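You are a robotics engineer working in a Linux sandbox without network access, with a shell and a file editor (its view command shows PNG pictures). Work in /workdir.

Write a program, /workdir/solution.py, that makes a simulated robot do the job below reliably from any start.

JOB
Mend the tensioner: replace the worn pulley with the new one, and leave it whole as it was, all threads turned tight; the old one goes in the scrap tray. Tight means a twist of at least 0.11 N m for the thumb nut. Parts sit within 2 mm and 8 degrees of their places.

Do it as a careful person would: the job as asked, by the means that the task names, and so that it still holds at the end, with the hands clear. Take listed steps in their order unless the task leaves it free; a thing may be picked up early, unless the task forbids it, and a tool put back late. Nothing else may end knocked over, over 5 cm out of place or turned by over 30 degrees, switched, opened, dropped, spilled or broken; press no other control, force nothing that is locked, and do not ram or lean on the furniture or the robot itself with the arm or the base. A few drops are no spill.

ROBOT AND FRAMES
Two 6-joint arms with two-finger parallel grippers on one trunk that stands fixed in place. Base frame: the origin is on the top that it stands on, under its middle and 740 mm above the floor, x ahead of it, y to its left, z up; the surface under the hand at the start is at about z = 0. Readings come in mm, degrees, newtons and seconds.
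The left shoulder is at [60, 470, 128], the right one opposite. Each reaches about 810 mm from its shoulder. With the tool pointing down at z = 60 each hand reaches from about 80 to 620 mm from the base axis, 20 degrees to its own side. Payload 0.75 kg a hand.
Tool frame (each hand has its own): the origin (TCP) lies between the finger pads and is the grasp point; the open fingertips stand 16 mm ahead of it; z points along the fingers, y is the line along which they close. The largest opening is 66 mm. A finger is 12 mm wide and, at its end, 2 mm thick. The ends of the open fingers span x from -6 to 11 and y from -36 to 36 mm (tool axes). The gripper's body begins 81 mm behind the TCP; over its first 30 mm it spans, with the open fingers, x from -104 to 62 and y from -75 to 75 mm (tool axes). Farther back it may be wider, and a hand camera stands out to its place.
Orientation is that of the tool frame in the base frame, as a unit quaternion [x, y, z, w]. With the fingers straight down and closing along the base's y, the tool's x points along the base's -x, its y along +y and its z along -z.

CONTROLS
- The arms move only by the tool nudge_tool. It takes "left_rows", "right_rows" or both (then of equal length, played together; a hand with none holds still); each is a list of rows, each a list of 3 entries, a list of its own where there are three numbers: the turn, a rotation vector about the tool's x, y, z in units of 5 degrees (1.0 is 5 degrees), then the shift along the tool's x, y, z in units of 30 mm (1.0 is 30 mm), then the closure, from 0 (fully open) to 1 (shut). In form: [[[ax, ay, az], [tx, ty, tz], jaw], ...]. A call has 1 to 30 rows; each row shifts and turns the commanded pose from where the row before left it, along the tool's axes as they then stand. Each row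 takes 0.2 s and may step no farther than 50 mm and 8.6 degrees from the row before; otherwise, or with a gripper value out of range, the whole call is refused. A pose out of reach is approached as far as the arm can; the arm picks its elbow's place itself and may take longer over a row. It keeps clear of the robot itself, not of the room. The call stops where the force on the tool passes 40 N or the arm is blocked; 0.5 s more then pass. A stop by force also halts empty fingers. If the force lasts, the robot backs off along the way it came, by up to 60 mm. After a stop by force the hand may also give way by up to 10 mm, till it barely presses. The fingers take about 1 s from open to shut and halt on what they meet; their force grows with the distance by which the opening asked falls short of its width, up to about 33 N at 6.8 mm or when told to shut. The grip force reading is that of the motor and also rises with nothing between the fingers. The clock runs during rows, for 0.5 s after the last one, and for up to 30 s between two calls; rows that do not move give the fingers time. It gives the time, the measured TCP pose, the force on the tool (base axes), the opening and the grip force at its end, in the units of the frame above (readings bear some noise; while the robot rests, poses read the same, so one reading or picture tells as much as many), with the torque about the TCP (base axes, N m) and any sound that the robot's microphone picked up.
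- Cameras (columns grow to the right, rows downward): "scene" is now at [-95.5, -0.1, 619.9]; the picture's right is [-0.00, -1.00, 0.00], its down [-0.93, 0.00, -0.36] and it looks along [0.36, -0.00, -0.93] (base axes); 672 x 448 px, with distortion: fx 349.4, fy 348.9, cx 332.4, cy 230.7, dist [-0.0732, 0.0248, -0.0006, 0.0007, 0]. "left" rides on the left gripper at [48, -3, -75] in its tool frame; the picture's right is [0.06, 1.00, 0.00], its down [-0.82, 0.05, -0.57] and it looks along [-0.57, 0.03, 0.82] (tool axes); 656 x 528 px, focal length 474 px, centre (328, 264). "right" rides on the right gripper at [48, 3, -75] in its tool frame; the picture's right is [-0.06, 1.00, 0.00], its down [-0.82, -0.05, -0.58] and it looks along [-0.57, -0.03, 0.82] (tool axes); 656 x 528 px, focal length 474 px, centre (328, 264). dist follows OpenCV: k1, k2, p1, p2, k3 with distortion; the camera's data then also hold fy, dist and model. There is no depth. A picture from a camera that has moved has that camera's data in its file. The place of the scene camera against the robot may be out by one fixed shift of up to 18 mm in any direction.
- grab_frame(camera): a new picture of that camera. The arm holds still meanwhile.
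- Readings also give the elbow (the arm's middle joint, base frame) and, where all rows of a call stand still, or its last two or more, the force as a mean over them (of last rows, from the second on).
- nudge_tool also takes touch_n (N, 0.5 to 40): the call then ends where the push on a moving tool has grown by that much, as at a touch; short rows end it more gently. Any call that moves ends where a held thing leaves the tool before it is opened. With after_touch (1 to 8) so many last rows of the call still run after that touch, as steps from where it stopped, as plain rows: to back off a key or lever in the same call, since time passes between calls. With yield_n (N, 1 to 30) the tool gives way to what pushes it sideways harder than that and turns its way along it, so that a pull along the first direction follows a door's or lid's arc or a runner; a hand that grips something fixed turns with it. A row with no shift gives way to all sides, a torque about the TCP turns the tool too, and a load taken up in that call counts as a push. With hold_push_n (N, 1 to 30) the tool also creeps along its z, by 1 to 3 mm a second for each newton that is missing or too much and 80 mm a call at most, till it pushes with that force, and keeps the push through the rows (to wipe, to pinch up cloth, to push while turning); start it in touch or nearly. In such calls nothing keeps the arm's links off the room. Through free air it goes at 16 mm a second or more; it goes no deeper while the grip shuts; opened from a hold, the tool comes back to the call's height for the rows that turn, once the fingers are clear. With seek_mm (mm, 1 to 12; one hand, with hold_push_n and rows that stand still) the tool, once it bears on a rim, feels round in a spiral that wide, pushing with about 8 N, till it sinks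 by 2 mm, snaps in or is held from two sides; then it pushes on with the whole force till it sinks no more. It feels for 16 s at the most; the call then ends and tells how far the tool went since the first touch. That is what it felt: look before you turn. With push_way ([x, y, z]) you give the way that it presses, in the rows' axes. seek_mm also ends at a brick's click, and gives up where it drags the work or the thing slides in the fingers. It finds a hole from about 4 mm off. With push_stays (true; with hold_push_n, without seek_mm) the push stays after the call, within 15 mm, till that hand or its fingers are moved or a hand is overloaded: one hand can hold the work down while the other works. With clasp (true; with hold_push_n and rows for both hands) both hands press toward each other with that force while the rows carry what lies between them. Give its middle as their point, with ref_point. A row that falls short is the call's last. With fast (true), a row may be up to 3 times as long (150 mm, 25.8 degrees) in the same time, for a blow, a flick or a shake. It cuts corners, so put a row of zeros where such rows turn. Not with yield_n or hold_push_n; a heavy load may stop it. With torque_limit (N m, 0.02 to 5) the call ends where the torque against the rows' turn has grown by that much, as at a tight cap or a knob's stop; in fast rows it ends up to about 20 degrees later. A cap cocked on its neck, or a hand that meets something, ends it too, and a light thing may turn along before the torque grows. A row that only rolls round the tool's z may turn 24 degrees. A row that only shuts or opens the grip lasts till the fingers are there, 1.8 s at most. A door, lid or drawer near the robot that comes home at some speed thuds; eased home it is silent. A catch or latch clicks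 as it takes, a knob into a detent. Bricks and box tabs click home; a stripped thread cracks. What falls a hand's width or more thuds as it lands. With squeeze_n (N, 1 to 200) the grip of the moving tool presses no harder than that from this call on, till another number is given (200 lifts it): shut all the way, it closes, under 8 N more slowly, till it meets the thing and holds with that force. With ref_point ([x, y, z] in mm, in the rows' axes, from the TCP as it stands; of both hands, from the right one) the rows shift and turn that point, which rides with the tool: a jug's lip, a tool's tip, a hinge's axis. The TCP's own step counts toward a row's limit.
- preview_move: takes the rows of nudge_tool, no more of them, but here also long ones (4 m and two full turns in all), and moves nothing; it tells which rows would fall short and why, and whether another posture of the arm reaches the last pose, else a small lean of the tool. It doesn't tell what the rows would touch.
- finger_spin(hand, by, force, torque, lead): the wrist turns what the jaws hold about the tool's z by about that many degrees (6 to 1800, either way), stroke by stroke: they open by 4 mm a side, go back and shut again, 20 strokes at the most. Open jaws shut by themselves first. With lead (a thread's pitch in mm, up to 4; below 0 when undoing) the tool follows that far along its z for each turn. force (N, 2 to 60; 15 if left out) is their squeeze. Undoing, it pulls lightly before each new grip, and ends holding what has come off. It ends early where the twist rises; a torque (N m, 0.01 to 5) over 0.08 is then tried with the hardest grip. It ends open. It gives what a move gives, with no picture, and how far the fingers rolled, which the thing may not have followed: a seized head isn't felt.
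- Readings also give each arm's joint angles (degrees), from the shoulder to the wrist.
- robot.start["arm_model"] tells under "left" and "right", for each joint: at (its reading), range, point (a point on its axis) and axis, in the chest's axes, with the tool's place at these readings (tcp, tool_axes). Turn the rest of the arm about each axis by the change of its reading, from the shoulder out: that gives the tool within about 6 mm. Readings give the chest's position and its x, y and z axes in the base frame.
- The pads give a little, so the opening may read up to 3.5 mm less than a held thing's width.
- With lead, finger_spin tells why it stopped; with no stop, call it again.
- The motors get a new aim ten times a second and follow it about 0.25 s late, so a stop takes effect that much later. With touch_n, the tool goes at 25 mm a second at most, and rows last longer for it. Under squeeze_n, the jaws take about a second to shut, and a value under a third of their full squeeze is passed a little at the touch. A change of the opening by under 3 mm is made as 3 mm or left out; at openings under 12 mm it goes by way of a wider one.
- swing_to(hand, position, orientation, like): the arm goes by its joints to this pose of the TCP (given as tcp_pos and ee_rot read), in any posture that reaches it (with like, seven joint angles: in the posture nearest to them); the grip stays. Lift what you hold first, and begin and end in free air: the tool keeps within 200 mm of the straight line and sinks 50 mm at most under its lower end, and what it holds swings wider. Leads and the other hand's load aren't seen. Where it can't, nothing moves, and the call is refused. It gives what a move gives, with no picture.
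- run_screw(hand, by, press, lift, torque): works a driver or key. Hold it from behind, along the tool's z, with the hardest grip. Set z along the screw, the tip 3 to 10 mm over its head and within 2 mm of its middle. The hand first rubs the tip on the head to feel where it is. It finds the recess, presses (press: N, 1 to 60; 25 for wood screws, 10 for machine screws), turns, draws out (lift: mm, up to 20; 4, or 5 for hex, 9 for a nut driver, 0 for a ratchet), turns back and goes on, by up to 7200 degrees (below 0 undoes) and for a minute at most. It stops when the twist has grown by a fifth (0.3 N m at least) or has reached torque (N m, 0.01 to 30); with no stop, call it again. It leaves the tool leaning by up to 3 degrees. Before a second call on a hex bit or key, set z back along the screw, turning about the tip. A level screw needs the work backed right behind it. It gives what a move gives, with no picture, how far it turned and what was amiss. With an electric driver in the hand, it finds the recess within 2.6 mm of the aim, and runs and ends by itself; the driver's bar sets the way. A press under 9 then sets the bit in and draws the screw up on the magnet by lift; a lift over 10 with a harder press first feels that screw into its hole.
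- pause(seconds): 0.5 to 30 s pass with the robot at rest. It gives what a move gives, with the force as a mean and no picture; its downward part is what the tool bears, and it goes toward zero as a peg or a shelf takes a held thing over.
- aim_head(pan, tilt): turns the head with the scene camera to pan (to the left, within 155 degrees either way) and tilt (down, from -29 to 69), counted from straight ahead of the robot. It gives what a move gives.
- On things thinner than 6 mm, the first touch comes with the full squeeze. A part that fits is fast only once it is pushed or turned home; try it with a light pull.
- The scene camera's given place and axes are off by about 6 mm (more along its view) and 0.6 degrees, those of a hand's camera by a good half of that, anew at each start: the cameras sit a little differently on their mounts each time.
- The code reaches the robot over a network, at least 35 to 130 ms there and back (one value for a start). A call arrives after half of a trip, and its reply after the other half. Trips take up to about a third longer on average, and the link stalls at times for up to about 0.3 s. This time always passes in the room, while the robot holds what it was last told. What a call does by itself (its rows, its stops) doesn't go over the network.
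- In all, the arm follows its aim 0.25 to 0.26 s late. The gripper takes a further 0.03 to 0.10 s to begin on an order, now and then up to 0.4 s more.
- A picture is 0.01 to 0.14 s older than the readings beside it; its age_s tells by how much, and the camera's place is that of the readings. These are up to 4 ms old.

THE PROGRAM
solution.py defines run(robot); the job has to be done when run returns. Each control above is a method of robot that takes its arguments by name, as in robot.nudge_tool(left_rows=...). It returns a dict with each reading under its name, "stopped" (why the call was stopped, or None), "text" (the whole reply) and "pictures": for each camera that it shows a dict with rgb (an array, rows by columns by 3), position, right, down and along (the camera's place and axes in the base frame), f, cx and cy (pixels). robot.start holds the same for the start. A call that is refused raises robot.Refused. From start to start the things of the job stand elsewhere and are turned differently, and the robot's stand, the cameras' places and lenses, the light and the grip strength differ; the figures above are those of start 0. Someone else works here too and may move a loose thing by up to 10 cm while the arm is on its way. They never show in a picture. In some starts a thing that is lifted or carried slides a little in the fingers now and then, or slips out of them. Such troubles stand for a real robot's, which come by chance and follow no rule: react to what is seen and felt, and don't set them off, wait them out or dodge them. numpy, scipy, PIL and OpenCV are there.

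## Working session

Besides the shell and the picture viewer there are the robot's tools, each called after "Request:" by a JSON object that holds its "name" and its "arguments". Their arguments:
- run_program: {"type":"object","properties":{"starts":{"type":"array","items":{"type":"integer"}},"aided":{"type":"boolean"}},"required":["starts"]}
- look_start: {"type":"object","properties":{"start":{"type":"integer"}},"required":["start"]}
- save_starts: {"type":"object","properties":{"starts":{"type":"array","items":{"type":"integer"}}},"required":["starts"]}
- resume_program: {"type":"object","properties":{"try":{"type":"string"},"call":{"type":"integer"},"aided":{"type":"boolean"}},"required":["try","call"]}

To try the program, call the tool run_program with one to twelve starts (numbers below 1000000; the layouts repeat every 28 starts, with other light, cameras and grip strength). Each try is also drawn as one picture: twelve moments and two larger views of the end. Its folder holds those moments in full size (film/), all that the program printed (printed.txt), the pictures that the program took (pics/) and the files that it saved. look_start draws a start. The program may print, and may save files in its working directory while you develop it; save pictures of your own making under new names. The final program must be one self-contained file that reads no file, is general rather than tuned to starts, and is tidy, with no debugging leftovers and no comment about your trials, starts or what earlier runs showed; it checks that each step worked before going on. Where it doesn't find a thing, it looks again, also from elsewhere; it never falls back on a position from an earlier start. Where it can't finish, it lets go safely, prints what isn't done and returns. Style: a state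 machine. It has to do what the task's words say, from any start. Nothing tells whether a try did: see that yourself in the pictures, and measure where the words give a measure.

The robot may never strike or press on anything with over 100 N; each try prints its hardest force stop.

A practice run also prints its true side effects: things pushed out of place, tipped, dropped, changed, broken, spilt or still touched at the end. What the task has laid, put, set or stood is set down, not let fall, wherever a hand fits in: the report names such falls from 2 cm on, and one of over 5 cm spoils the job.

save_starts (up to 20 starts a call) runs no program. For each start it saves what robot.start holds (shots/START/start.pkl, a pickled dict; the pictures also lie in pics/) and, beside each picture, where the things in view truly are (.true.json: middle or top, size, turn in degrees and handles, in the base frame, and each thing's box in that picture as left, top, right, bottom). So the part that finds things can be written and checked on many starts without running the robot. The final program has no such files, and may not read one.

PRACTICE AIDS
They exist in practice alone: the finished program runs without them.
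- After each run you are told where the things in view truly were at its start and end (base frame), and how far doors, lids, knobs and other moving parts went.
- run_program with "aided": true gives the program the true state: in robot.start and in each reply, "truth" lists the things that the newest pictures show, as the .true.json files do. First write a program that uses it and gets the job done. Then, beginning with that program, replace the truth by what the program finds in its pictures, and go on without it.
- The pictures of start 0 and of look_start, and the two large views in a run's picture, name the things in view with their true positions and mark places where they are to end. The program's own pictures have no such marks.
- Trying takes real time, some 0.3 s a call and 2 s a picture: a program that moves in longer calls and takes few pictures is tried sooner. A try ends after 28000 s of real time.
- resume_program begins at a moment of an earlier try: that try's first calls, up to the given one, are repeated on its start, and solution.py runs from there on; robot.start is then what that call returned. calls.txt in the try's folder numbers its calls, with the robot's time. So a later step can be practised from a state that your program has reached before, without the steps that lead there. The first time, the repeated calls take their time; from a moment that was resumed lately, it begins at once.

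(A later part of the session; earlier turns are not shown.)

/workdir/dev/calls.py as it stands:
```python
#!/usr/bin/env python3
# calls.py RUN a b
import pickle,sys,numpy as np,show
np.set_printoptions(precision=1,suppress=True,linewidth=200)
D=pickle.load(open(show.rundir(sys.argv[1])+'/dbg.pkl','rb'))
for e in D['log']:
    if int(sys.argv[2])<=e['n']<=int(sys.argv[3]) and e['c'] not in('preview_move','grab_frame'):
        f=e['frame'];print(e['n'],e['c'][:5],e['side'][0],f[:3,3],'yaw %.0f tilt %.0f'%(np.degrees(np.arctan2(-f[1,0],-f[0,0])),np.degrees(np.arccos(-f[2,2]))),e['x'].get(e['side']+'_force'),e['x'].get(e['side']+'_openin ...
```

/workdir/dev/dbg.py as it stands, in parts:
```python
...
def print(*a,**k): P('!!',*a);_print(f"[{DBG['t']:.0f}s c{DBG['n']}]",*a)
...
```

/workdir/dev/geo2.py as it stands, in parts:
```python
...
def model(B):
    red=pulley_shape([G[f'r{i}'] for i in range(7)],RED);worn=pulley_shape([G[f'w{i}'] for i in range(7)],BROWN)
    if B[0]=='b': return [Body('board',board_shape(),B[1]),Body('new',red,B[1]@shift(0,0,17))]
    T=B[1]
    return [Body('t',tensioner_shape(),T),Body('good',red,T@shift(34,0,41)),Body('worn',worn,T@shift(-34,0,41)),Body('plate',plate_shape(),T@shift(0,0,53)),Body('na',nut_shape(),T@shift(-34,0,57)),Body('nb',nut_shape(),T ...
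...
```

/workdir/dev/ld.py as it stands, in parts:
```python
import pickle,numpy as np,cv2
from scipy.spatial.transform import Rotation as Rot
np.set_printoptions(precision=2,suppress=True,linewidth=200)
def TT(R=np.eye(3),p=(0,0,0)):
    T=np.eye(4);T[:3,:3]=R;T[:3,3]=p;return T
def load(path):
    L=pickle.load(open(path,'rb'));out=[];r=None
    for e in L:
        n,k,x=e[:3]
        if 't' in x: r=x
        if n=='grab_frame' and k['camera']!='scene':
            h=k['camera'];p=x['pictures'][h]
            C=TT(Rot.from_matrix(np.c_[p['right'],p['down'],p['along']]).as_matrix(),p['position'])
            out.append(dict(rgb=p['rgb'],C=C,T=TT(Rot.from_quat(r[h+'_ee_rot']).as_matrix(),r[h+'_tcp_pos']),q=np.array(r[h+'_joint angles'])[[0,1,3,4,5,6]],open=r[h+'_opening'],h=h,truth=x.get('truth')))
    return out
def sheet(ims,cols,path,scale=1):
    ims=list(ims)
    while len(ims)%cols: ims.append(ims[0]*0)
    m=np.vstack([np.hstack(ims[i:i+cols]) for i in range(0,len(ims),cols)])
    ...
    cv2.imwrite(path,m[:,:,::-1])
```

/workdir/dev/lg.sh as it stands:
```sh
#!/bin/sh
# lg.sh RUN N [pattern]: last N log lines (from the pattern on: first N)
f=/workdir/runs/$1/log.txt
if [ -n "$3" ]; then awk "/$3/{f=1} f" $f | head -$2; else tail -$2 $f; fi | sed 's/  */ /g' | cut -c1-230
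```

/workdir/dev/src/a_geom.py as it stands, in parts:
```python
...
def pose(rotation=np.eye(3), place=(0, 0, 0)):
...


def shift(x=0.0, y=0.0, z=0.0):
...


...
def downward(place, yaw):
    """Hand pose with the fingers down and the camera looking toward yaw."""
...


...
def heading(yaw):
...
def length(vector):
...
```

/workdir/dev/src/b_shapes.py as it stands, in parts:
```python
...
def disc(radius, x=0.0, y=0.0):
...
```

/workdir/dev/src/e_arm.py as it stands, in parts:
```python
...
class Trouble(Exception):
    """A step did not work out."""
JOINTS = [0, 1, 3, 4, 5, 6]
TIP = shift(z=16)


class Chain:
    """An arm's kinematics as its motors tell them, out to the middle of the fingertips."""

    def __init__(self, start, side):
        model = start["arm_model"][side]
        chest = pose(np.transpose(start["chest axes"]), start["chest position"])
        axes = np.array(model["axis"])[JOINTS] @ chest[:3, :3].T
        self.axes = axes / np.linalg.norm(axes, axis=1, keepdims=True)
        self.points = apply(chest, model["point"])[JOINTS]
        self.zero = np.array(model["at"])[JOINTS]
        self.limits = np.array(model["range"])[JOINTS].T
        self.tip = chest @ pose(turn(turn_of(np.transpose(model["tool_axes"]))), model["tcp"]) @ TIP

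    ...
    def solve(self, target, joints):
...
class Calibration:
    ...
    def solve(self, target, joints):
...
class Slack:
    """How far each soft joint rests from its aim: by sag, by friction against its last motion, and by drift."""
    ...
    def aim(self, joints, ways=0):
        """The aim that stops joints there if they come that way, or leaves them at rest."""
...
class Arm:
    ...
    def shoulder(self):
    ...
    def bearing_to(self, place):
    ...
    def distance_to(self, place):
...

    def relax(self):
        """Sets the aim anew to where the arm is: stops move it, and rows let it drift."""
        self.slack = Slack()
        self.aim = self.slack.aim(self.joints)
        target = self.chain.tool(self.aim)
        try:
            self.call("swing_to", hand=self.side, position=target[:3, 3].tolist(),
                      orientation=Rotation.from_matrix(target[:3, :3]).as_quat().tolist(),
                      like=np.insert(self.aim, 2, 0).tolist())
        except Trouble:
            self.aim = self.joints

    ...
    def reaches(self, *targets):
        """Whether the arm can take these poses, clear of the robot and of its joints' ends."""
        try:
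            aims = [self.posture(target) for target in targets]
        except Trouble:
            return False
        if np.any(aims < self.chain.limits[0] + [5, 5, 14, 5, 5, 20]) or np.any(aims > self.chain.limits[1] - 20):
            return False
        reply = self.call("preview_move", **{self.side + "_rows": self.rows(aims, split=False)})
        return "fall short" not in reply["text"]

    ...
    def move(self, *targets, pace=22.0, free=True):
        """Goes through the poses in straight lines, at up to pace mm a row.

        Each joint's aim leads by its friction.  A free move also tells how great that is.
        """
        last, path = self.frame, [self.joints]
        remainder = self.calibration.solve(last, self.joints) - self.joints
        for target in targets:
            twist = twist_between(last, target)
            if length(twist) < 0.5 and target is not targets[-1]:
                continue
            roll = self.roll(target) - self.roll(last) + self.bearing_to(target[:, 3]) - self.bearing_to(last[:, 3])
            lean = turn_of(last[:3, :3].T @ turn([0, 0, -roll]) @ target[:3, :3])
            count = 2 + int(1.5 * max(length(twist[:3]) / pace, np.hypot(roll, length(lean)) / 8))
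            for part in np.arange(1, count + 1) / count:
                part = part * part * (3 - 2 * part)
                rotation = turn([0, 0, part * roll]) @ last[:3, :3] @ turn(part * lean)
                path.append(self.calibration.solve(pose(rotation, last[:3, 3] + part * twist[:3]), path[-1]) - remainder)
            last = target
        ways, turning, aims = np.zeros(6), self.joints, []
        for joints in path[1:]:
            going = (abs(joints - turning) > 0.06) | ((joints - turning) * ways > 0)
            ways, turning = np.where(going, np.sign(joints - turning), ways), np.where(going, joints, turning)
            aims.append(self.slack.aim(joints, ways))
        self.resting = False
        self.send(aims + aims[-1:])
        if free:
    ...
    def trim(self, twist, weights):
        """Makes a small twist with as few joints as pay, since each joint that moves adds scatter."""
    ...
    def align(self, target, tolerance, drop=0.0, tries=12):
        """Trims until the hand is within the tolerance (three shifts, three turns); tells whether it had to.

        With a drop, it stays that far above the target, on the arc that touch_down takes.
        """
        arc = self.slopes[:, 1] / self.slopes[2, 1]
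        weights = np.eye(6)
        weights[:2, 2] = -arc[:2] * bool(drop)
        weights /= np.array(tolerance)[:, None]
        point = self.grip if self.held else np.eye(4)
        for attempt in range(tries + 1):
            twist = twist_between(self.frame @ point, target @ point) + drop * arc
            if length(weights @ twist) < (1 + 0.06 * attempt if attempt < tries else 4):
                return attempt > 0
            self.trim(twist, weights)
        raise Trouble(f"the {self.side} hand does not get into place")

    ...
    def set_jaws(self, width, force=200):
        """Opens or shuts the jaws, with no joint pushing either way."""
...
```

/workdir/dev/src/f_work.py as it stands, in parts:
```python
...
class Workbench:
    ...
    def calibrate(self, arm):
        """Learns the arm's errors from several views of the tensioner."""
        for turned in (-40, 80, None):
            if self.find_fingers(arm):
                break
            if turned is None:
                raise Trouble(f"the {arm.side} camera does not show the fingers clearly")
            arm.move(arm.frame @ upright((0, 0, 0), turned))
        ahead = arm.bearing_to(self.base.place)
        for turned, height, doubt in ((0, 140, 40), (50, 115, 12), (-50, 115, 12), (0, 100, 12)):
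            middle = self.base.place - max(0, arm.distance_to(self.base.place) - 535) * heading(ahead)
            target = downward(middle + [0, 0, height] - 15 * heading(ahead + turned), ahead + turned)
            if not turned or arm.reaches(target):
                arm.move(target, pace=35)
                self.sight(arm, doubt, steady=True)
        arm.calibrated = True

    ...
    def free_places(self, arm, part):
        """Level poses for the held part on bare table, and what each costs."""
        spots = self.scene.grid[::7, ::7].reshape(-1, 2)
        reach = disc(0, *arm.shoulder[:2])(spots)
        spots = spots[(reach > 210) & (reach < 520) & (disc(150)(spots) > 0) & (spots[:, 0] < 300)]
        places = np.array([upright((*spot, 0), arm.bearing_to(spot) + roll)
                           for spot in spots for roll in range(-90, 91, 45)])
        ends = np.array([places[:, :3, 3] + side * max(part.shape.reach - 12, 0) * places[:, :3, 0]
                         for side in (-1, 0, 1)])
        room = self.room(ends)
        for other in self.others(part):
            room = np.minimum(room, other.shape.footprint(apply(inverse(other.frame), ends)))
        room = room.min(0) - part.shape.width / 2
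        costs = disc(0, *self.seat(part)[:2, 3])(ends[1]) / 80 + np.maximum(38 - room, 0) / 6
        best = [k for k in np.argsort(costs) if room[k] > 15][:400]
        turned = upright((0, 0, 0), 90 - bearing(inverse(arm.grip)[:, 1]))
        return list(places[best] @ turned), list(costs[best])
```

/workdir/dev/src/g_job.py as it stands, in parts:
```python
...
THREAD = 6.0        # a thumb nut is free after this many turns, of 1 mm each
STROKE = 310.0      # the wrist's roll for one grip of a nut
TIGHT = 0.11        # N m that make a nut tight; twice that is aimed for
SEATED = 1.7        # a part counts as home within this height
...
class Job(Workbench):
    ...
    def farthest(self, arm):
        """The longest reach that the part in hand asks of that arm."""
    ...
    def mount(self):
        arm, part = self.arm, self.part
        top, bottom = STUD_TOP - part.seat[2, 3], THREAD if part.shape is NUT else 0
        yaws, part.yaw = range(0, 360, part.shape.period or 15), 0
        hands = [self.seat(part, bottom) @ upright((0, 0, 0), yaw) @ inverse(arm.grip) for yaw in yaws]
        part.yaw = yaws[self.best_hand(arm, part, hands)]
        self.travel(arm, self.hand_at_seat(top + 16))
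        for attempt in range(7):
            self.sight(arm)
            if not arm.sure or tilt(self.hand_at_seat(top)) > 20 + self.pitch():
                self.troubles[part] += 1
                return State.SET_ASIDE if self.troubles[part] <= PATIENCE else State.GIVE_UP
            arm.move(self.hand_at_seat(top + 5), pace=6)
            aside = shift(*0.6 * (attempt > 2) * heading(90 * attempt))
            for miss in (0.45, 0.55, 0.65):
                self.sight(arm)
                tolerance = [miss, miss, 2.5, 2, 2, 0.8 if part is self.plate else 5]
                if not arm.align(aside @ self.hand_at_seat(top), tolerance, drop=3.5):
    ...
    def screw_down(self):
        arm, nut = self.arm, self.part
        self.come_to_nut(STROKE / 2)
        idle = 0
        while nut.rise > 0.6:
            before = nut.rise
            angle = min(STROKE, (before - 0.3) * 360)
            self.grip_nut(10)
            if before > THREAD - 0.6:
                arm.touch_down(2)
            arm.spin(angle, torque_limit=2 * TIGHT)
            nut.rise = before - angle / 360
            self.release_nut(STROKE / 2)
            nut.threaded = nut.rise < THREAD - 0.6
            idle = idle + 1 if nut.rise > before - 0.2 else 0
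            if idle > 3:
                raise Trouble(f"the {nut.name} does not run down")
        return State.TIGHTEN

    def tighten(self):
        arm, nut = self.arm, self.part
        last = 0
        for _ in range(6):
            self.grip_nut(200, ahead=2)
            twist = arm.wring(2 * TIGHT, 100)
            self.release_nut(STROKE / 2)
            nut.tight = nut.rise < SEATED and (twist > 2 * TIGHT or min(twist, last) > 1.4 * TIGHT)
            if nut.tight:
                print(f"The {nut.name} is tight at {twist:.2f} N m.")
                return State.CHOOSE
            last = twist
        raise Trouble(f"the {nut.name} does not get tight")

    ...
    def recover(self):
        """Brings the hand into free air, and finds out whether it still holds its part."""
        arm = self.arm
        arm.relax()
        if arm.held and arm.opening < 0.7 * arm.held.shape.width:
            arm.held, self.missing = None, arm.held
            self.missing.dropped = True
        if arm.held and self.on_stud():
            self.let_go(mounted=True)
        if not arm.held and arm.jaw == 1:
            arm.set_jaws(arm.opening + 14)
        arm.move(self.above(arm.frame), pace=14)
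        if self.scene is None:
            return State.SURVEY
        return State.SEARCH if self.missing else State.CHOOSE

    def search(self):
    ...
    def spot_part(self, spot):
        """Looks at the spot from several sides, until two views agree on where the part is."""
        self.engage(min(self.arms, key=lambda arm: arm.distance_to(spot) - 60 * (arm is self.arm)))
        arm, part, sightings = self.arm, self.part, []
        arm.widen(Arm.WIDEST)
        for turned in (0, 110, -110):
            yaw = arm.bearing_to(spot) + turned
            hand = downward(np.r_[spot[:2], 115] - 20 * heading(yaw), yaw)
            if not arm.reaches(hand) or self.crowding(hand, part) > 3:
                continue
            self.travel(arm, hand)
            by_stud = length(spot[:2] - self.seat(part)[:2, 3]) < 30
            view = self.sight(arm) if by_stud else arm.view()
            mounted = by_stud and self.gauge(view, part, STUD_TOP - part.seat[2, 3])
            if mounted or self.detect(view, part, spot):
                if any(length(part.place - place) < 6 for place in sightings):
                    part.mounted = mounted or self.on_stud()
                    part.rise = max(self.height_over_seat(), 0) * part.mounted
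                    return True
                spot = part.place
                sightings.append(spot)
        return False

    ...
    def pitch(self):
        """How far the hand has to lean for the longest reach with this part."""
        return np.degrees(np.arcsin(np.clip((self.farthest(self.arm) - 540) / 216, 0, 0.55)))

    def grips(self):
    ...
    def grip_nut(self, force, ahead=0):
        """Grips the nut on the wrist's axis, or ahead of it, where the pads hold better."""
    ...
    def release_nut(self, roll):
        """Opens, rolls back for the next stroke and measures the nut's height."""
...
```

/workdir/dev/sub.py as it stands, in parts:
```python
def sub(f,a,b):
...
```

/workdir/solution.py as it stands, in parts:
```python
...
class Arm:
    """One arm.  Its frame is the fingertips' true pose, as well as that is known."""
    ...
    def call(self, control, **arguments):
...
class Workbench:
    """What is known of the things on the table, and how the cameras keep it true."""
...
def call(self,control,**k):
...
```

```bash
cd /workdir/dev; cat ../runs/024_*/log.txt | grep " trim " | sed 's/.*trim \[//; s/\]//' | awk '{d=sqrt($1*$1+$2*$2); h[int(d)]++; z=int($3<0?-$3:$3); g[z]++} END{for(i=0;i<32;i++) if(h[i]||g[i]) print i,h[i]+0,g[i]+0}'; grep -n "locate bearing" ../runs/024_start11/log.txt | cut -c1-200; ./lg.sh 024_start11 24 ' c30[5-9] ' ; python3 calls.py 024_start11 308 340
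```

```text
0 342 379
1 301 215
2 49 112
3 6 15
4 0 3
5 1 1
8 2 0
9 4 0
14 1 0
15 8 0
22 3 0
24 3 0
26 1 0
27 3 0
30 1 0
155:[382s c246 p51]   locate bearing cover [-23.63 166.49  -0.14] [ 0.49  0.12 -0.14 -0.02 -0.03 -0.  ] bearin:0.88/64
192:[473s c315 p67]   locate bearing cover [-23.76 166.53  -0.23] [-0.14  0.04 -0.09  0.01 -0.01  0.  ] bearin:1.00/64
[462s c307 p65] touch True 39.5->38.5 [-1.6 7.7 7.2]
[464s c309 p65] jaws (63,) 63.4 [-0.9 5.7 -1.5]
[466s c311 p66] sight [-0.26 0.17 -0.12 -0.02 0.01 -0.05] tensio:0.95/297 good p:1.00/193 new pu:1.00/265 other :0.97/58
[466s c311 p66] gauge new pulley True rise 0.07 yaw -179.8 [ 1. 265.]
[468s c312 p66] STATE pick_up bearing cover left
[473s c315 p67] locate bearing cover [-23.76 166.53 -0.23] [-0.14 0.04 -0.09 0.01 -0.01 0. ] bearin:1.00/64
[475s c318 p68] FAIL locate the bearing cover is not in sight bearin:0.06/63
[475s c318 p68] !! PICK_UP: the bearing cover is not in sight
[475s c318 p68] STATE recover bearing cover left
[479s c320 p68] STATE search bearing cover left
[482s c324 p69] detect bearing cover [-23.76 166.53 -0.23] False [-23.76 166.53 -0.23] 0 [ 0. 64.]
[489s c327 p70] detect bearing cover [-23.76 166.53 -0.23] False [-23.76 166.53 -0.23] 0 [ 0. 63.]
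[502s c335 p71] nudge_tool left {} {'stopped': 'stopped in row 15 (left hand): the arm was blocked (upper arm on something outside); the commanded pose is now the measured one', 'the left upper arm leant on something, up to 67 N':
[502s c336 p71] swing_to left {'hand': 'left', 'position': [113.65326904896204, 360.6005391309238, 173.00864105400584], 'orientation': [0.4898832545345348, 0.8716697244685133, -0.010774744011993239, -0.009497013378661033], 'like':
[502s c336 p71] !! SEARCH: the left arm stopped: stopped in row 15 (left hand): the arm was blocked (upper arm on something outside); the commanded pose is now the measured one
[502s c336 p71] STATE recover bearing cover left
[503s c337 p71] swing_to left {'hand': 'left', 'position': [114.05663191892647, 360.90148819359945, 173.00736718158333], 'orientation': [0.48912203667714355, 0.8720975166353496, -0.009774946316388746, -0.010488333507797492], 'like
[504s c338 p71] nudge_tool left {} {'hardest press of base, trunk or arm so far': '61 N'} F [2.1 0. 0.7] open 65.9
[504s c338 p71] STATE search bearing cover left
[505s c339 p71] swing_to left {'hand': 'left', 'position': [114.05663191913366, 360.90148819328556, 173.00736718162366], 'orientation': [0.4891220366771362, 0.8720975166353514, -0.009774946316512318, -0.010488333507872946], 'like'
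[508s c341 p71] nudge_tool left {} {'the left upper arm leant on something, up to 6 N': '', 'hardest press of base, trunk or arm so far': '61 N'} F [1.9 3.3 0. ] open 65.9
[508s c342 p72] detect bearing cover [-23.76 166.53 -0.23] False [-23.76 166.53 -0.23] 0 [ 0. 63.]
[515s c344 p72] nudge_tool left {} {'hardest press of base, trunk or arm so far': '61 N'} F [ 1.5 4.8 -3.1] open 65.9
[515s c345 p73] detect bearing cover [-23.76 166.53 -0.23] False [-23.76 166.53 -0.23] 0 [ 0. 63.]
308 nudge l [136.9  26.9  38.5] yaw -52 tilt 2 [0.6, 0.0, 1.4] 53.3 lead [-0.  -1.3 -0.3  0.1  0.1 -0.1]
309 nudge l [136.8  27.   38.6] yaw -52 tilt 2 [-0.9, 5.7, -1.5] 63.4 lead [-0.  -1.3 -0.4  0.1  0.1 -0.1]
310 nudge l [137.4  24.9  87.8] yaw -52 tilt 2 [-0.1, -0.3, -4.6] 63.4 lead [ 0.1 -2.8 -0.1 -0.   0.   0.1]
312 swing l [137.6  24.9  87.7] yaw -52 tilt 2 [0.2, 1.9, -0.6] 63.4 lead [ 0.  -1.3 -0.3  0.  -0.   0. ]
314 nudge l [-14.7 177.   71.7] yaw -135 tilt 0 [0.5, -0.6, 4.2] 36.4 lead [-0.1 -0.2  0.1  0.1 -0.1 -0.1]
317 nudge l [-24.8 163.9  20.3] yaw -135 tilt 0 [0.8, -1.1, 2.8] 36.4 lead [ 0.5  0.1 -0.  -0.3 -0.1  0.9]
319 swing l [-24.4 163.9  20. ] yaw -135 tilt 0 [0.8, 0.0, -0.8] 36.4 lead [-0.  -0.9 -0.2  0.2 -0.2 -0.3]
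320 nudge l [-24.9 163.3  87.8] yaw -135 tilt 0 [0.3, 0.0, -4.8] 36.4 lead [-0.  -1.8 -0.5  0.1  0.1 -0.3]
321 swing l [-25.2 163.4  87.9] yaw -135 tilt 0 [-1.4, -1.6, -0.1] 36.4 lead [-0.1 -0.8 -0.3 -0.  -0.1 -0.1]
323 nudge l [-17.9 185.7 115.4] yaw -105 tilt 0 [-1.2, -7.3, -0.6] 65.9 lead [ 0.1 -1.5  0.2  0.   0.   0.4]
326 nudge l [-45.  164.7 114.8] yaw 5 tilt 0 [2.1, 5.0, -2.0] 65.9 lead [-0.  -0.2 -0.5  0.  -0.  -0. ]
329 nudge l [291.3 430.3 204.6] yaw 0 tilt 0 [-5.1, -0.6, -5.0] 65.9 lead [-0.1  0.  -0.7 -0.1  0.  -0.2]
330 aim_h l [291.3 430.3 204.7] yaw 0 tilt 0 [-5.1, -0.2, -4.5] 65.9 lead [-0.1  0.  -0.6 -0.1  0.  -0.2]
331 pause l [291.3 430.3 204.7] yaw 0 tilt 0 [-4.5, -0.7, -4.0] 65.9 lead [-0.1  0.  -0.6 -0.1  0.  -0.2]
333 swing l [291.3 430.3 204.6] yaw 0 tilt 0 [1.1, 0.5, 0.6] 65.9 lead [ 0.  -0.6 -0.3 -0.  -0.   0. ]
335 nudge l [112.7 346.3 156.2] yaw -61 tilt 0 [0.3, -1.6, -2.9] 65.9 lead [ 58.2  21.9  -5.3   0.2 -17.4  -1. ]
336 swing l [113.1 346.6 156.2] yaw -61 tilt 0 [2.0, -0.2, 1.0] 65.9 lead [ 0.2 -0.3 -0.3  0.  -0.2  0.1]
337 swing l [113.1 346.6 156.2] yaw -61 tilt 0 [1.5, -0.5, -0.1] 65.9 lead [ 0.  -0.2 -0.3 -0.  -0.1  0. ]
338 nudge l [113.1 346.6 156.2] yaw -61 tilt 0 [2.1, 0.0, 0.7] 65.9 lead [-0.  -0.2 -0.3  0.  -0.1 -0. ]
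339 swing l [113.1 346.6 156.2] yaw -61 tilt 0 [1.5, -0.1, 0.7] 65.9 lead [ 0.  -0.2 -0.3  0.  -0.1  0. ]
```

```bash
cd /workdir/runs/024_start11; ls; ls film; ls pics | grep scene | head -20
```

```text
calls.txt
dbg.pkl
film
film.png
log.txt
pics
printed.txt
solution.py
00_0s.png
01_37s.png
02_63s.png
03_100s.png
04_129s.png
05_188s.png
06_234s.png
07_329s.png
08_413s.png
09_549s.png
10_627s.png
11_691s.png
000_scene.json
000_scene.png
009_scene.json
009_scene.png
374_scene.json
374_scene.png
392_scene.json
392_scene.png
410_scene.json
410_scene.png
428_scene.json
428_scene.png
446_scene.json
446_scene.png
464_scene.json
464_scene.png
482_scene.json
482_scene.png
500_scene.json
500_scene.png
```

View /workdir/runs/024_start11/film/09_549s.png

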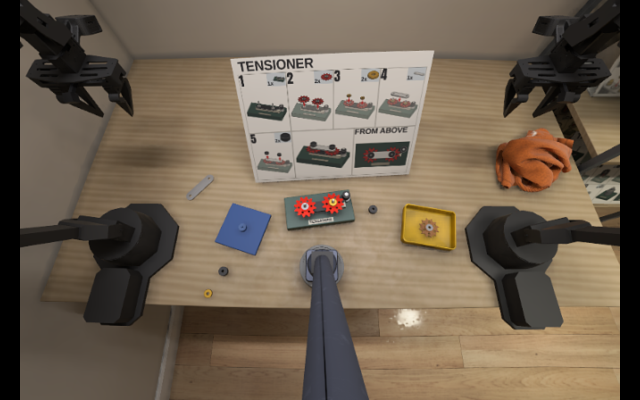

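View /workdir/runs/024_start11/pics/374_scene.png

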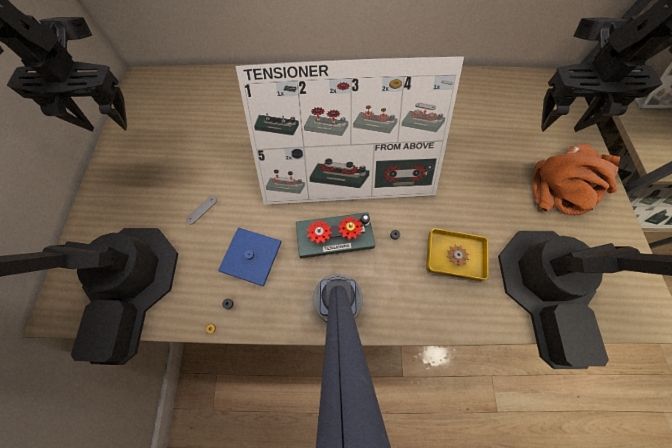

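```bash
cd /workdir/dev; cat vlib.py | head -60; cat > /tmp/t.py <<'E'
import sys;sys.path.insert(0,'/workdir/dev')
from vlib import *
import pickle
D=pickle.load(open('/workdir/runs/024_start11/dbg.pkl','rb'))
ch=Chain(D['start'],'left');print(ch.limits)
e=[e for e in D['log'] if e['n']==335][0];print(e['q'],e['x']['left_elbow'])
for z in (0,50,88,115,160,205):
    row=[]
    for r in (135,160,180,200,220,240,270,300):
        q=ch.solve(downward((60+r,470,z),0),np.array([0,10,90,0,80,0.]))
        row.append(f"{q[1]:5.0f}/{q[2]:.0f}")
    print(z,*row)
import glob
for f in sorted(glob.glob('/workdir/runs/024*/dbg.pkl')):
    D=pickle.load(open(f,'rb'))
    print(f[-22:-8],max(e['x']['left_elbow'][1] for e in D['log'] if 'left_elbow' in e['x']),min(e['x']['right_elbow'][1] for e in D['log'] if 'left_elbow' in e['x']))
E
python3 /tmp/t.py
```

```text
import glob,os
for f in sorted(glob.glob(os.path.dirname(os.path.abspath(__file__))+'/src/*.py')): exec(compile(open(f).read(),f,'exec'))
from ld import load,sheet
def pic(v): return dict(rgb=v['rgb'],f=473.8,cx=328.,cy=264.)
NOM={'left':pose(turn(np.degrees([-0.49,-0.4611,1.4597])),[48.3,-3.9,-90.5]),'right':pose(turn(np.degrees([-0.4687,-0.4977,1.5747])),[47.4,2.8,-90.1])}
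def draw(view,bodies,others=(),s=1,crop=None,txt=''):
    im=(255*(view.rgb/255)**.75).astype(np.uint8);im=cv2.resize(im,None,fx=s,fy=s,interpolation=cv2.INTER_CUBIC)
    for b in bodies:
        i,u,n,t=view.find_edges(b,[*bodies,*others],3);p=view.project(apply(b.frame,b.shape.points[i]))
        ok=(abs(((p-u)*n).sum(1))<1.3)&(t>.2)
        for x,o in zip(p,ok): cv2.circle(im,tuple(((x+.5)*s*16-8).round().astype(int).tolist()),20,(0,255,0) if o else (255,0,255),-1,cv2.LINE_AA,4)
    if crop: im=im[crop[2]*s:crop[3]*s,crop[0]*s:crop[1]*s].copy()
    return cv2.putText(im,txt,(5,im.shape[0]-8),0,.7,(255,255,0),2)
def calib(S):
    K=NOM[S[0]['h']];out=[]
    for v in S:
        w=View(pic(v),np.eye(4),K);b=Body('f',finger_shape(v['open']),np.eye(4))
        w.frame=inverse(w.search([b],10,lifts=np.arange(-9,10,1.5),step=1));w.fit([b],{w:[3,3,3,.3,.3,.3]});out.append(np.r_[twist_between(np.eye(4),w.frame),w.support(b)])
    out=np.array(out);return nudged(np.eye(4),np.median(out,0)[:6])@K,out
import pickle
def views(r):
    import show
    d=show.rundir(r);F=show.pics(d);out={}
    for v in pickle.load(open(d+'/dbg.pkl','rb'))['views']: v['file']=F[v['i']-1];out[v['i']]=v
    return out
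def mk(v,frame=None):
    return View(dict(rgb=cv2.imread(v['file'])[:,:,::-1],f=473.8,cx=328.,cy=264.),v['frame'] if frame is None else frame,v['mount'],v['opening'])
def job_at(r,n):
    import show
    D=pickle.load(open(show.rundir(r)+'/dbg.pkl','rb'));S=pickle.loads(D['snap'][max(k for k in D['snap'] if k<=n)][1])
    class Fake:
        start=D['start'];Refused=KeyError
        def preview_move(s,**k): return dict(text='')
    j=Job(Fake());bodies=[j.base,j.board,j.tray,*j.parts];at=lambda i:None if i is None else bodies[i]
    for b,d in zip(bodies,S['b']): vars(b).update(d)
    for a,d in zip(j.arms,S['a']):
        a.calibration.state,a.calibration.covariance=d.pop('cal');a.slack.drift=d.pop('sl');d.pop('ch');d['held']=at(d['held']);vars(a).update(d)
    j.arm,j.part,j.missing=j.arms[S['arm']],at(S['part']),at(S['missing']);j.chart(Overview(D['scene']));return j
[[-175. -104.    2. -175. -105. -175.]
 [ 175.   70.  178.  175.  126.  175.]]
[ 61.06 -46.36 137.85   1.62  89.45   2.29] [-25.0, 624.0, 378.0]
0   -27/160   -21/156   -16/153   -12/149    -9/145    -5/141    -0/135     5/129
50   -36/154   -30/150   -25/147   -21/144   -17/140   -13/137    -7/131    -2/125
88   -41/148   -34/145   -30/142   -25/139   -21/136   -17/132   -11/127    -6/121
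115   -42/144   -36/141   -32/138   -27/135   -23/132   -19/129   -13/123    -8/118
160   -44/136   -38/133   -34/130   -30/128   -26/125   -22/122   -16/117   -10/111
205   -43/127   -38/124   -34/122   -30/120   -26/117   -22/114   -17/109   -11/104
uns/024_start1 490.9 -482.1
ns/024_start10 484.9 -511.1
ns/024_start11 626.1 -530.9
ns/024_start15 489.1 -496.0
ns/024_start19 518.0 -484.9
uns/024_start2 508.0 -485.9
ns/024_start22 542.9 -484.0
ns/024_start24 503.9 -488.1
uns/024_start3 524.1 -482.0
uns/024_start4 514.1 -481.1
uns/024_start6 562.9 -483.1
uns/024_start9 515.1 -481.9
```

```bash
cd /workdir/dev; cat sub.py
cat > /tmp/e.py <<'E'
import sys;sys.path.insert(0,'/workdir/dev')
from sub import *
sub(A,'''        self.limits = np.array(model["range"])[JOINTS].T
''','''        self.limits = np.array(model["range"], float)[JOINTS].T + [[5, 5, 14, 5, 5, 20], [-20] * 6]
        self.limits[0, 1] = -LEAN_BACK
''')
sub(A,'''TIP = shift(z=16)
''','''TIP = shift(z=16)
LEAN_BACK = 28.0    # the upper arm leans back no farther, so that the elbow stays over the table
NEAREST = 225.0     # an upright hand can come that near to its shoulder
FARTHEST = 540.0    # and go that far from it
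''')
sub(A,'''np.any(aims < self.chain.limits[0] + [5, 5, 14, 5, 5, 20]) or np.any(aims > self.chain.limits[1] - 20)''','''np.any(aims < self.chain.limits[0]) or np.any(aims > self.chain.limits[1])''')
sub(A,'''    def relax(self):''','''    def within_reach(self, place, nearest=NEAREST, farthest=FARTHEST):
        distance = self.distance_to(place)
        return place + (np.clip(distance, nearest, farthest) - distance) * heading(self.bearing_to(place))

    def relax(self):''')
sub(A,'''                path.append(self.calibration.solve(pose(rotation, last[:3, 3] + part * twist[:3]), path[-1]) - remainder)
''','''                place = self.within_reach(last[:3, 3] + part * twist[:3], nearest, np.inf)
                path.append(self.calibration.solve(pose(rotation, place), path[-1]) - remainder)
''')
sub(A,'''            for part in np.arange(1, count + 1) / count:
''','''            nearest = min(NEAREST, self.distance_to(last[:, 3]), self.distance_to(target[:, 3]))
            for part in np.arange(1, count + 1) / count:
''')
sub(A,'''Goes through the poses in straight lines, at up to pace mm a row.''','''Goes through the poses in straight lines that skirt the shoulder, at up to pace mm a row.''')
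sub(A,'''            self.trim(twist, weights)
        raise''','''            if length(twist[:3]) > 9 or abs(self.aim - self.slack.aim(self.joints)).max() > 2.2:
                break
            self.trim(twist, weights)
        raise''')
sub(W,'''            middle = self.base.place - max(0, arm.distance_to(self.base.place) - 535) * heading(ahead)
''','''            middle = arm.within_reach(self.base.place)
''')
sub(W,'''        spots = spots[(reach > 210) & (reach < 520) &''','''        spots = spots[(reach > NEAREST) & (reach < FARTHEST - 20) &''')
sub(W,'''np.maximum(38 - room, 0) / 6
''','''np.maximum(38 - room, 0) / 6
        costs += np.maximum(-disc(NEAREST + 70, *arm.shoulder[:2])(ends[1]), 0) / 70
''')
sub(J,'''        """How far the hand has to lean for the longest reach with this part."""
        return np.degrees(np.arcsin(np.clip((self.farthest(self.arm) - 540) / 216, 0, 0.55)))
''','''        """How far the hand has to lean for a very long or very short reach with this part."""
        excess = max(self.farthest(self.arm) - FARTHEST, 0) or min(self.arm.distance_to(self.part.place) - NEAREST, 0)
        return np.degrees(np.arcsin(np.clip(excess / 216, -0.4, 0.55)))
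''')
sub(J,'''> 20 + self.pitch():''','''> 20 + abs(self.pitch()):''')
sub(J,'''downward(np.r_[spot[:2], 115] - 20 * heading(yaw), yaw)''','''downward(arm.within_reach(np.r_[spot[:2], 115] - 20 * heading(yaw)), yaw)''')
sub(J,'''        while nut.rise > 0.6:
            before = nut.rise
            angle = min(STROKE, (before - 0.3) * 360)
''','''        while nut.rise > 1.1:
            before = nut.rise
            angle = min(STROKE, (before - 0.8) * 360)
''')
sub(J,'''            nut.rise = before - angle / 360
            self.release_nut(STROKE / 2)
            nut.threaded = nut.rise < THREAD - 0.6
''','''            nut.rise, stiff = before - angle / 360, arm.torque > TIGHT
            self.release_nut(STROKE / 2)
            nut.threaded = nut.rise < THREAD - 0.6
            if stiff and nut.rise < SEATED + 0.5:
                break
''')
sub(J,'''        for _ in range(6):
            self.grip_nut(200, ahead=2)''','''        for _ in range(12):
            self.grip_nut(200, ahead=2)''')
sub(J,'''        arm = self.arm
        arm.set_jaws(34)
''','''        arm = self.arm
        if arm.opening < 17:
            raise Trouble(f"the fingers slid off the {self.part.name}")
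        arm.set_jaws(34)
''')
E
python3 /tmp/e.py
cat > /tmp/t.py <<'E'
import sys;sys.path.insert(0,'/workdir/dev')
from vlib import *
import pickle,glob,re
out=[]
for f in sorted(glob.glob('/workdir/runs/024*/')):
    D=pickle.load(open(f+'dbg.pkl','rb'));L={e['n']:e for e in D['log']}
    for l in open(f+'log.txt'):
        if ' trim ' in l:
            n=int(re.search(r' c(\d+) ',l).group(1));e=L[n]
            if e['aim'] is not None: out.append((abs(e['aim']-Slack().aim(e['q'])).max(),f[-10:],n,(e['aim']-Slack().aim(e['q'])).round(1)))
out.sort(key=lambda o:-o[0])
for o in out[:40:2]: print(o)
E
python3 /tmp/t.py
```

```text
def sub(f,a,b):
    s=open(f).read();assert s.count(a)==1,(f,a,s.count(a));open(f,'w').write(s.replace(a,b))
def between(f,a,b,new):
    s=open(f).read();i=s.index(a);j=s.index(b,i+1) if b else len(s);open(f,'w').write(s[:i]+new+s[j:])
G,B,C,D,A,W,J=['/workdir/dev/src/'+n for n in('a_geom.py','b_shapes.py','c_view.py','d_scene.py','e_arm.py','f_work.py','g_job.py')]
(np.float64(3.4470306798362884), '24_start3/', 551, array([-3.4,  2. ,  0.2, -3.4, -0.1,  0.5]))
(np.float64(3.2632149934536585), '4_start19/', 506, array([-3.3,  1.7,  0.1, -2.9,  1.4,  1.4]))
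(np.float64(3.1955575420527964), '24_start3/', 549, array([-3.2,  2. ,  0. , -3. ,  0.1,  0.1]))
(np.float64(3.125734807530975), '24_start3/', 541, array([-3.1,  1.4, -0. , -2.2,  0.7,  0.8]))
(np.float64(2.9844388872411685), '4_start19/', 503, array([-3. ,  1.5,  0.1, -2.4,  1.2,  1. ]))
(np.float64(2.9057010725391166), '4_start19/', 512, array([-2.9,  2.2,  0.1, -2.9, -0. ,  0.4]))
(np.float64(2.8264419308845135), '4_start19/', 502, array([-2.8,  1.4, -0. , -2.2,  1.2,  0.6]))
(np.float64(2.745202480224549), '4_start19/', 511, array([-2.7,  2.1,  0.1, -2.7,  0. ,  0.2]))
(np.float64(2.6812101239930826), '24_start3/', 546, array([-2.7,  1.8,  0. , -2.5, -0.2,  0.4]))
(np.float64(2.529025200202497), '24_start3/', 545, array([-2.5,  1.7,  0. , -2.4, -0.2,  0.4]))
(np.float64(2.3802430953340803), '24_start3/', 544, array([-2.4,  1.7, -0.1, -2.2, -0. ,  0.5]))
(np.float64(2.2323391546971862), '24_start3/', 543, array([-2.2,  1.5,  0.2, -2. ,  0.2,  0.9]))
(np.float64(1.6767277845263777), '24_start3/', 539, array([-0.9,  0. ,  0.3, -0.7,  0.9,  1.7]))
(np.float64(1.5273426542369837), '4_start10/', 535, array([-0.1, -1.5,  0.8,  0.1, -0.3, -0.1]))
(np.float64(1.4689813649344963), '4_start10/', 432, array([ 0. , -1.5,  0. ,  0.1,  0.1, -0.1]))
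(np.float64(1.4363047004669909), '24_start1/', 24, array([-0.1,  1.4,  0.4,  0.1, -0.5,  0. ]))
(np.float64(1.4043463145087216), '24_start1/', 181, array([ 0.4,  1.4,  0.3,  0. , -0.2,  0.1]))
(np.float64(1.3611341633811698), '4_start15/', 25, array([ 0. , -1.4, -0. ,  0.3, -0. , -0.4]))
(np.float64(1.3585265381410494), '24_start1/', 522, array([0.3, 1.4, 0.2, 0.3, 0.1, 0.3]))
(np.float64(1.3418765742693601), '24_start4/', 24, array([-0. ,  1.3,  0.3, -0.2, -0.3,  0.4]))
```

```bash
cd /workdir/dev; python3 - <<'E'
from sub import *
sub(A,'''abs(self.aim - self.slack.aim(self.joints)).max() > 2.2:''','''abs(self.aim - Slack().aim(self.joints))[:5].max() > 2.1:''')
E
grep -l "left the tool" ../runs/*/calls.txt ../runs/*/log.txt 2>/dev/null; head -5 ../runs/024_start1/calls.txt; cat > /tmp/t.py <<'E'
import sys;sys.path.insert(0,'/workdir/dev')
from vlib import *
import pickle,glob,re
for f in sorted(glob.glob('/workdir/runs/02[1-4]*/')):
    D=pickle.load(open(f+'dbg.pkl','rb'))
    keys=sorted(D['snap']);out=[]
    for k,k2 in zip(keys,keys[1:]):
        name,s=D['snap'][k];S=pickle.loads(s);a=S['a'][S['arm']]
        if a['held'] is None or name not in('mount','set_aside','scrap'): continue
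        nm=S['b'][a['held']]['name']
        vs=[v for v in D['views'] if k<v['n']<=k2 and nm in v['seen']]
        if not vs: continue
        g=vs[0]['seen'][nm]['rel'];d=g[:3,3]-a['grip'][:3,3];t=np.degrees(np.arccos(min(1,g[:3,2]@a['grip'][:3,2])))
        if length(d)>0.9 or t>3.5: out.append(f"{name}/{nm[:9]} c{k} {d.round(1)} {t:.0f}")
    print(f[-12:],out)
E
python3 /tmp/t.py
```

```text
../runs/020_start12/log.txt
../runs/020_start25/log.txt
../runs/024_start15/log.txt
../runs/024_start19/log.txt
../runs/024_start3/log.txt
1 0.8 s swing_to
2 1.6 s swing_to
3 5.1 s nudge_tool
4 8.3 s nudge_tool
5 9.6 s aim_head
/021_start0/ ['set_aside/side plat c186 [0.  0.  1.4] 0', 'set_aside/bearing c c206 [ 0.7 -0.1 -0.9] 0', 'scrap/worn pull c230 [ 3.6 -0.2 -3.4] 29']
021_start12/ ['scrap/worn pull c252 [-1.2  8.  -4. ] 28']
021_start17/ ['scrap/worn pull c239 [ 4.9  0.  -3.7] 31']
021_start25/ ['scrap/worn pull c236 [-3.2 -1.1  4.1] 30', 'mount/new pulle c272 [ 3.9 -0.   5.2] 30']
/021_start5/ ['set_aside/bearing c c226 [ 0.6  0.  -0.8] 1', 'scrap/worn pull c248 [-5.5 -1.1 -3.3] 29', 'scrap/worn pull c391 [-3.7 -0.2  5. ] 29']
/021_start7/ ['set_aside/second th c84 [ 2.9 -0.  -4.9] 11', 'scrap/worn pull c234 [-7.9  1.8 -3.4] 33']
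/022_start0/ []
/023_start1/ ['scrap/worn pull c252 [ 0.4 -1.   4.3] 29', 'scrap/worn pull c265 [ 0.  -1.1  4.4] 28']
023_start11/ []
023_start13/ ['scrap/worn pull c259 [ 3.9  0.2 -3.1] 29']
023_start14/ ['scrap/worn pull c248 [-3.7 -0.3  4.7] 30', 'mount/bearing c c315 [-4.2 -0.2  3.7] 25']
023_start16/ ['set_aside/first thu c171 [0.3 0.  1.1] 1', 'scrap/worn pull c253 [-5.2 -1.1 -3.9] 28']
023_start18/ ['scrap/worn pull c239 [ 3.9 -0.1 -0.5] 28', 'mount/bearing c c308 [ 4.2 -0.2 -4.3] 29']
023_start19/ ['scrap/worn pull c249 [ 3.8  0.  -2.3] 29']
023_start20/ ['scrap/worn pull c259 [-3.6 -0.  -5.5] 29', 'mount/new pulle c287 [3.5 0.1 5.5] 28']
023_start21/ ['scrap/worn pull c237 [ 4.   0.4 -3.4] 31']
023_start23/ ['set_aside/first thu c161 [ 2.8  1.8 -4.1] 28', 'scrap/worn pull c242 [-7.7  1.6 -3.9] 34', 'mount/bearing c c308 [ 0.4 -0.  -0.9] 0']
/023_start8/ ['scrap/worn pull c254 [-7.1 -0.6 -3.9] 33']
/023_start9/ ['scrap/worn pull c250 [ 4.  -0.  -0.2] 28']
/024_start1/ []
024_start10/ ['scrap/worn pull c245 [-1.1 -0.1  1.7] 0', 'mount/bearing c c321 [-0.1  0.1  0.4] 4']
024_start11/ ['set_aside/side plat c206 [-0.   0.   2.9] 0', 'set_aside/bearing c c232 [-0.2  0.   1. ] 3', 'scrap/worn pull c260 [-0.8  0.   1.3] 1']
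024_start15/ []
024_start19/ []
/024_start2/ ['set_aside/bearing c c228 [-0.6  0.1  0.9] 1', 'scrap/worn pull c269 [-0.7 -0.   1.1] 0']
024_start22/ []
024_start24/ ['scrap/worn pull c266 [-0.9 -0.   1.1] 1', 'mount/bearing c c325 [-0.4 -0.2  0.9] 1']
/024_start3/ []
/024_start4/ ['scrap/worn pull c254 [-0.6 -0.   1.1] 1']
/024_start6/ ['set_aside/bearing c c217 [-0.3 -0.   0.9] 1']
/024_start9/ ['set_aside/bearing c c215 [-0.2  0.   0.9] 1']
```

```bash
cd /workdir/dev; cat build.sh; cat > fault.py <<'E'


# ---- fault injection (dev builds only): lets parts fall during a carry
FAULT=dict(plan=None,count=0,armed=None)
_travel=Workbench.travel
def travel(self,arm,target):
    if FAULT['plan'] is None:
        rng=np.random.default_rng(int(abs(sum(arm.robot.start['left_tcp_pos'])+sum(arm.robot.start['right_tcp_pos']))*10))
        FAULT['plan']={int(k):rng.uniform(.1,.95) for k in rng.choice(10,2,replace=False)}
    if arm.held:
        FAULT['armed']=FAULT['plan'].get(FAULT['count']);FAULT['count']+=1
    return _travel(self,arm,target)
Workbench.travel=travel
_send=Arm.send
def send(self,aims,**k):
    f,FAULT['armed']=FAULT['armed'],None
    if f is None: return _send(self,aims,**k)
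    n=max(1,int(f*len(aims)));rows=self.rows(aims[:n+2]);j=1-min((self.opening+9)/66,1)
    for r in rows[-2:]: r[2]=j
    rows=rows+[[[0,0,0],[0,0,0],j]]*2+[[[0,0,0],[0,0,0],1]]*2
    for i in range(0,len(rows),30): self.call('nudge_tool',**{self.side+'_rows':rows[i:i+30]})
    print('FAULT',self.held.name,self.frame[:3,3].round())
    self.relax();raise Trouble('the held thing left the tool')
Arm.send=send
E
./build.sh && timeout 550 python3 mock.py 0 | tail -5; ./build.sh fault.py; wc -l ../solution.py
```

```text
#!/bin/sh
# usage: build.sh [experiment.py ...]   (dev build)  |  build.sh final
cd /workdir/dev
if [ "$1" = final ]; then cat src/*.py > ../solution.py; else cat src/*.py "$@" dbg.py > ../solution.py; fi
python3 -m py_compile ../solution.py
[1819s c1819] TIGHTEN: the first thumb nut does not get tight
[1996s c1996] TIGHTEN: the first thumb nut does not get tight
[1999s c1999] Not done: the first thumb nut is not in its final state, the second thumb nut is not in its final state
[1999s c1999] END
calls 1999 left to do [('first thumb nut', 'MOUNT'), ('second thumb nut', 'MOUNT')]
1773 ../solution.py
```

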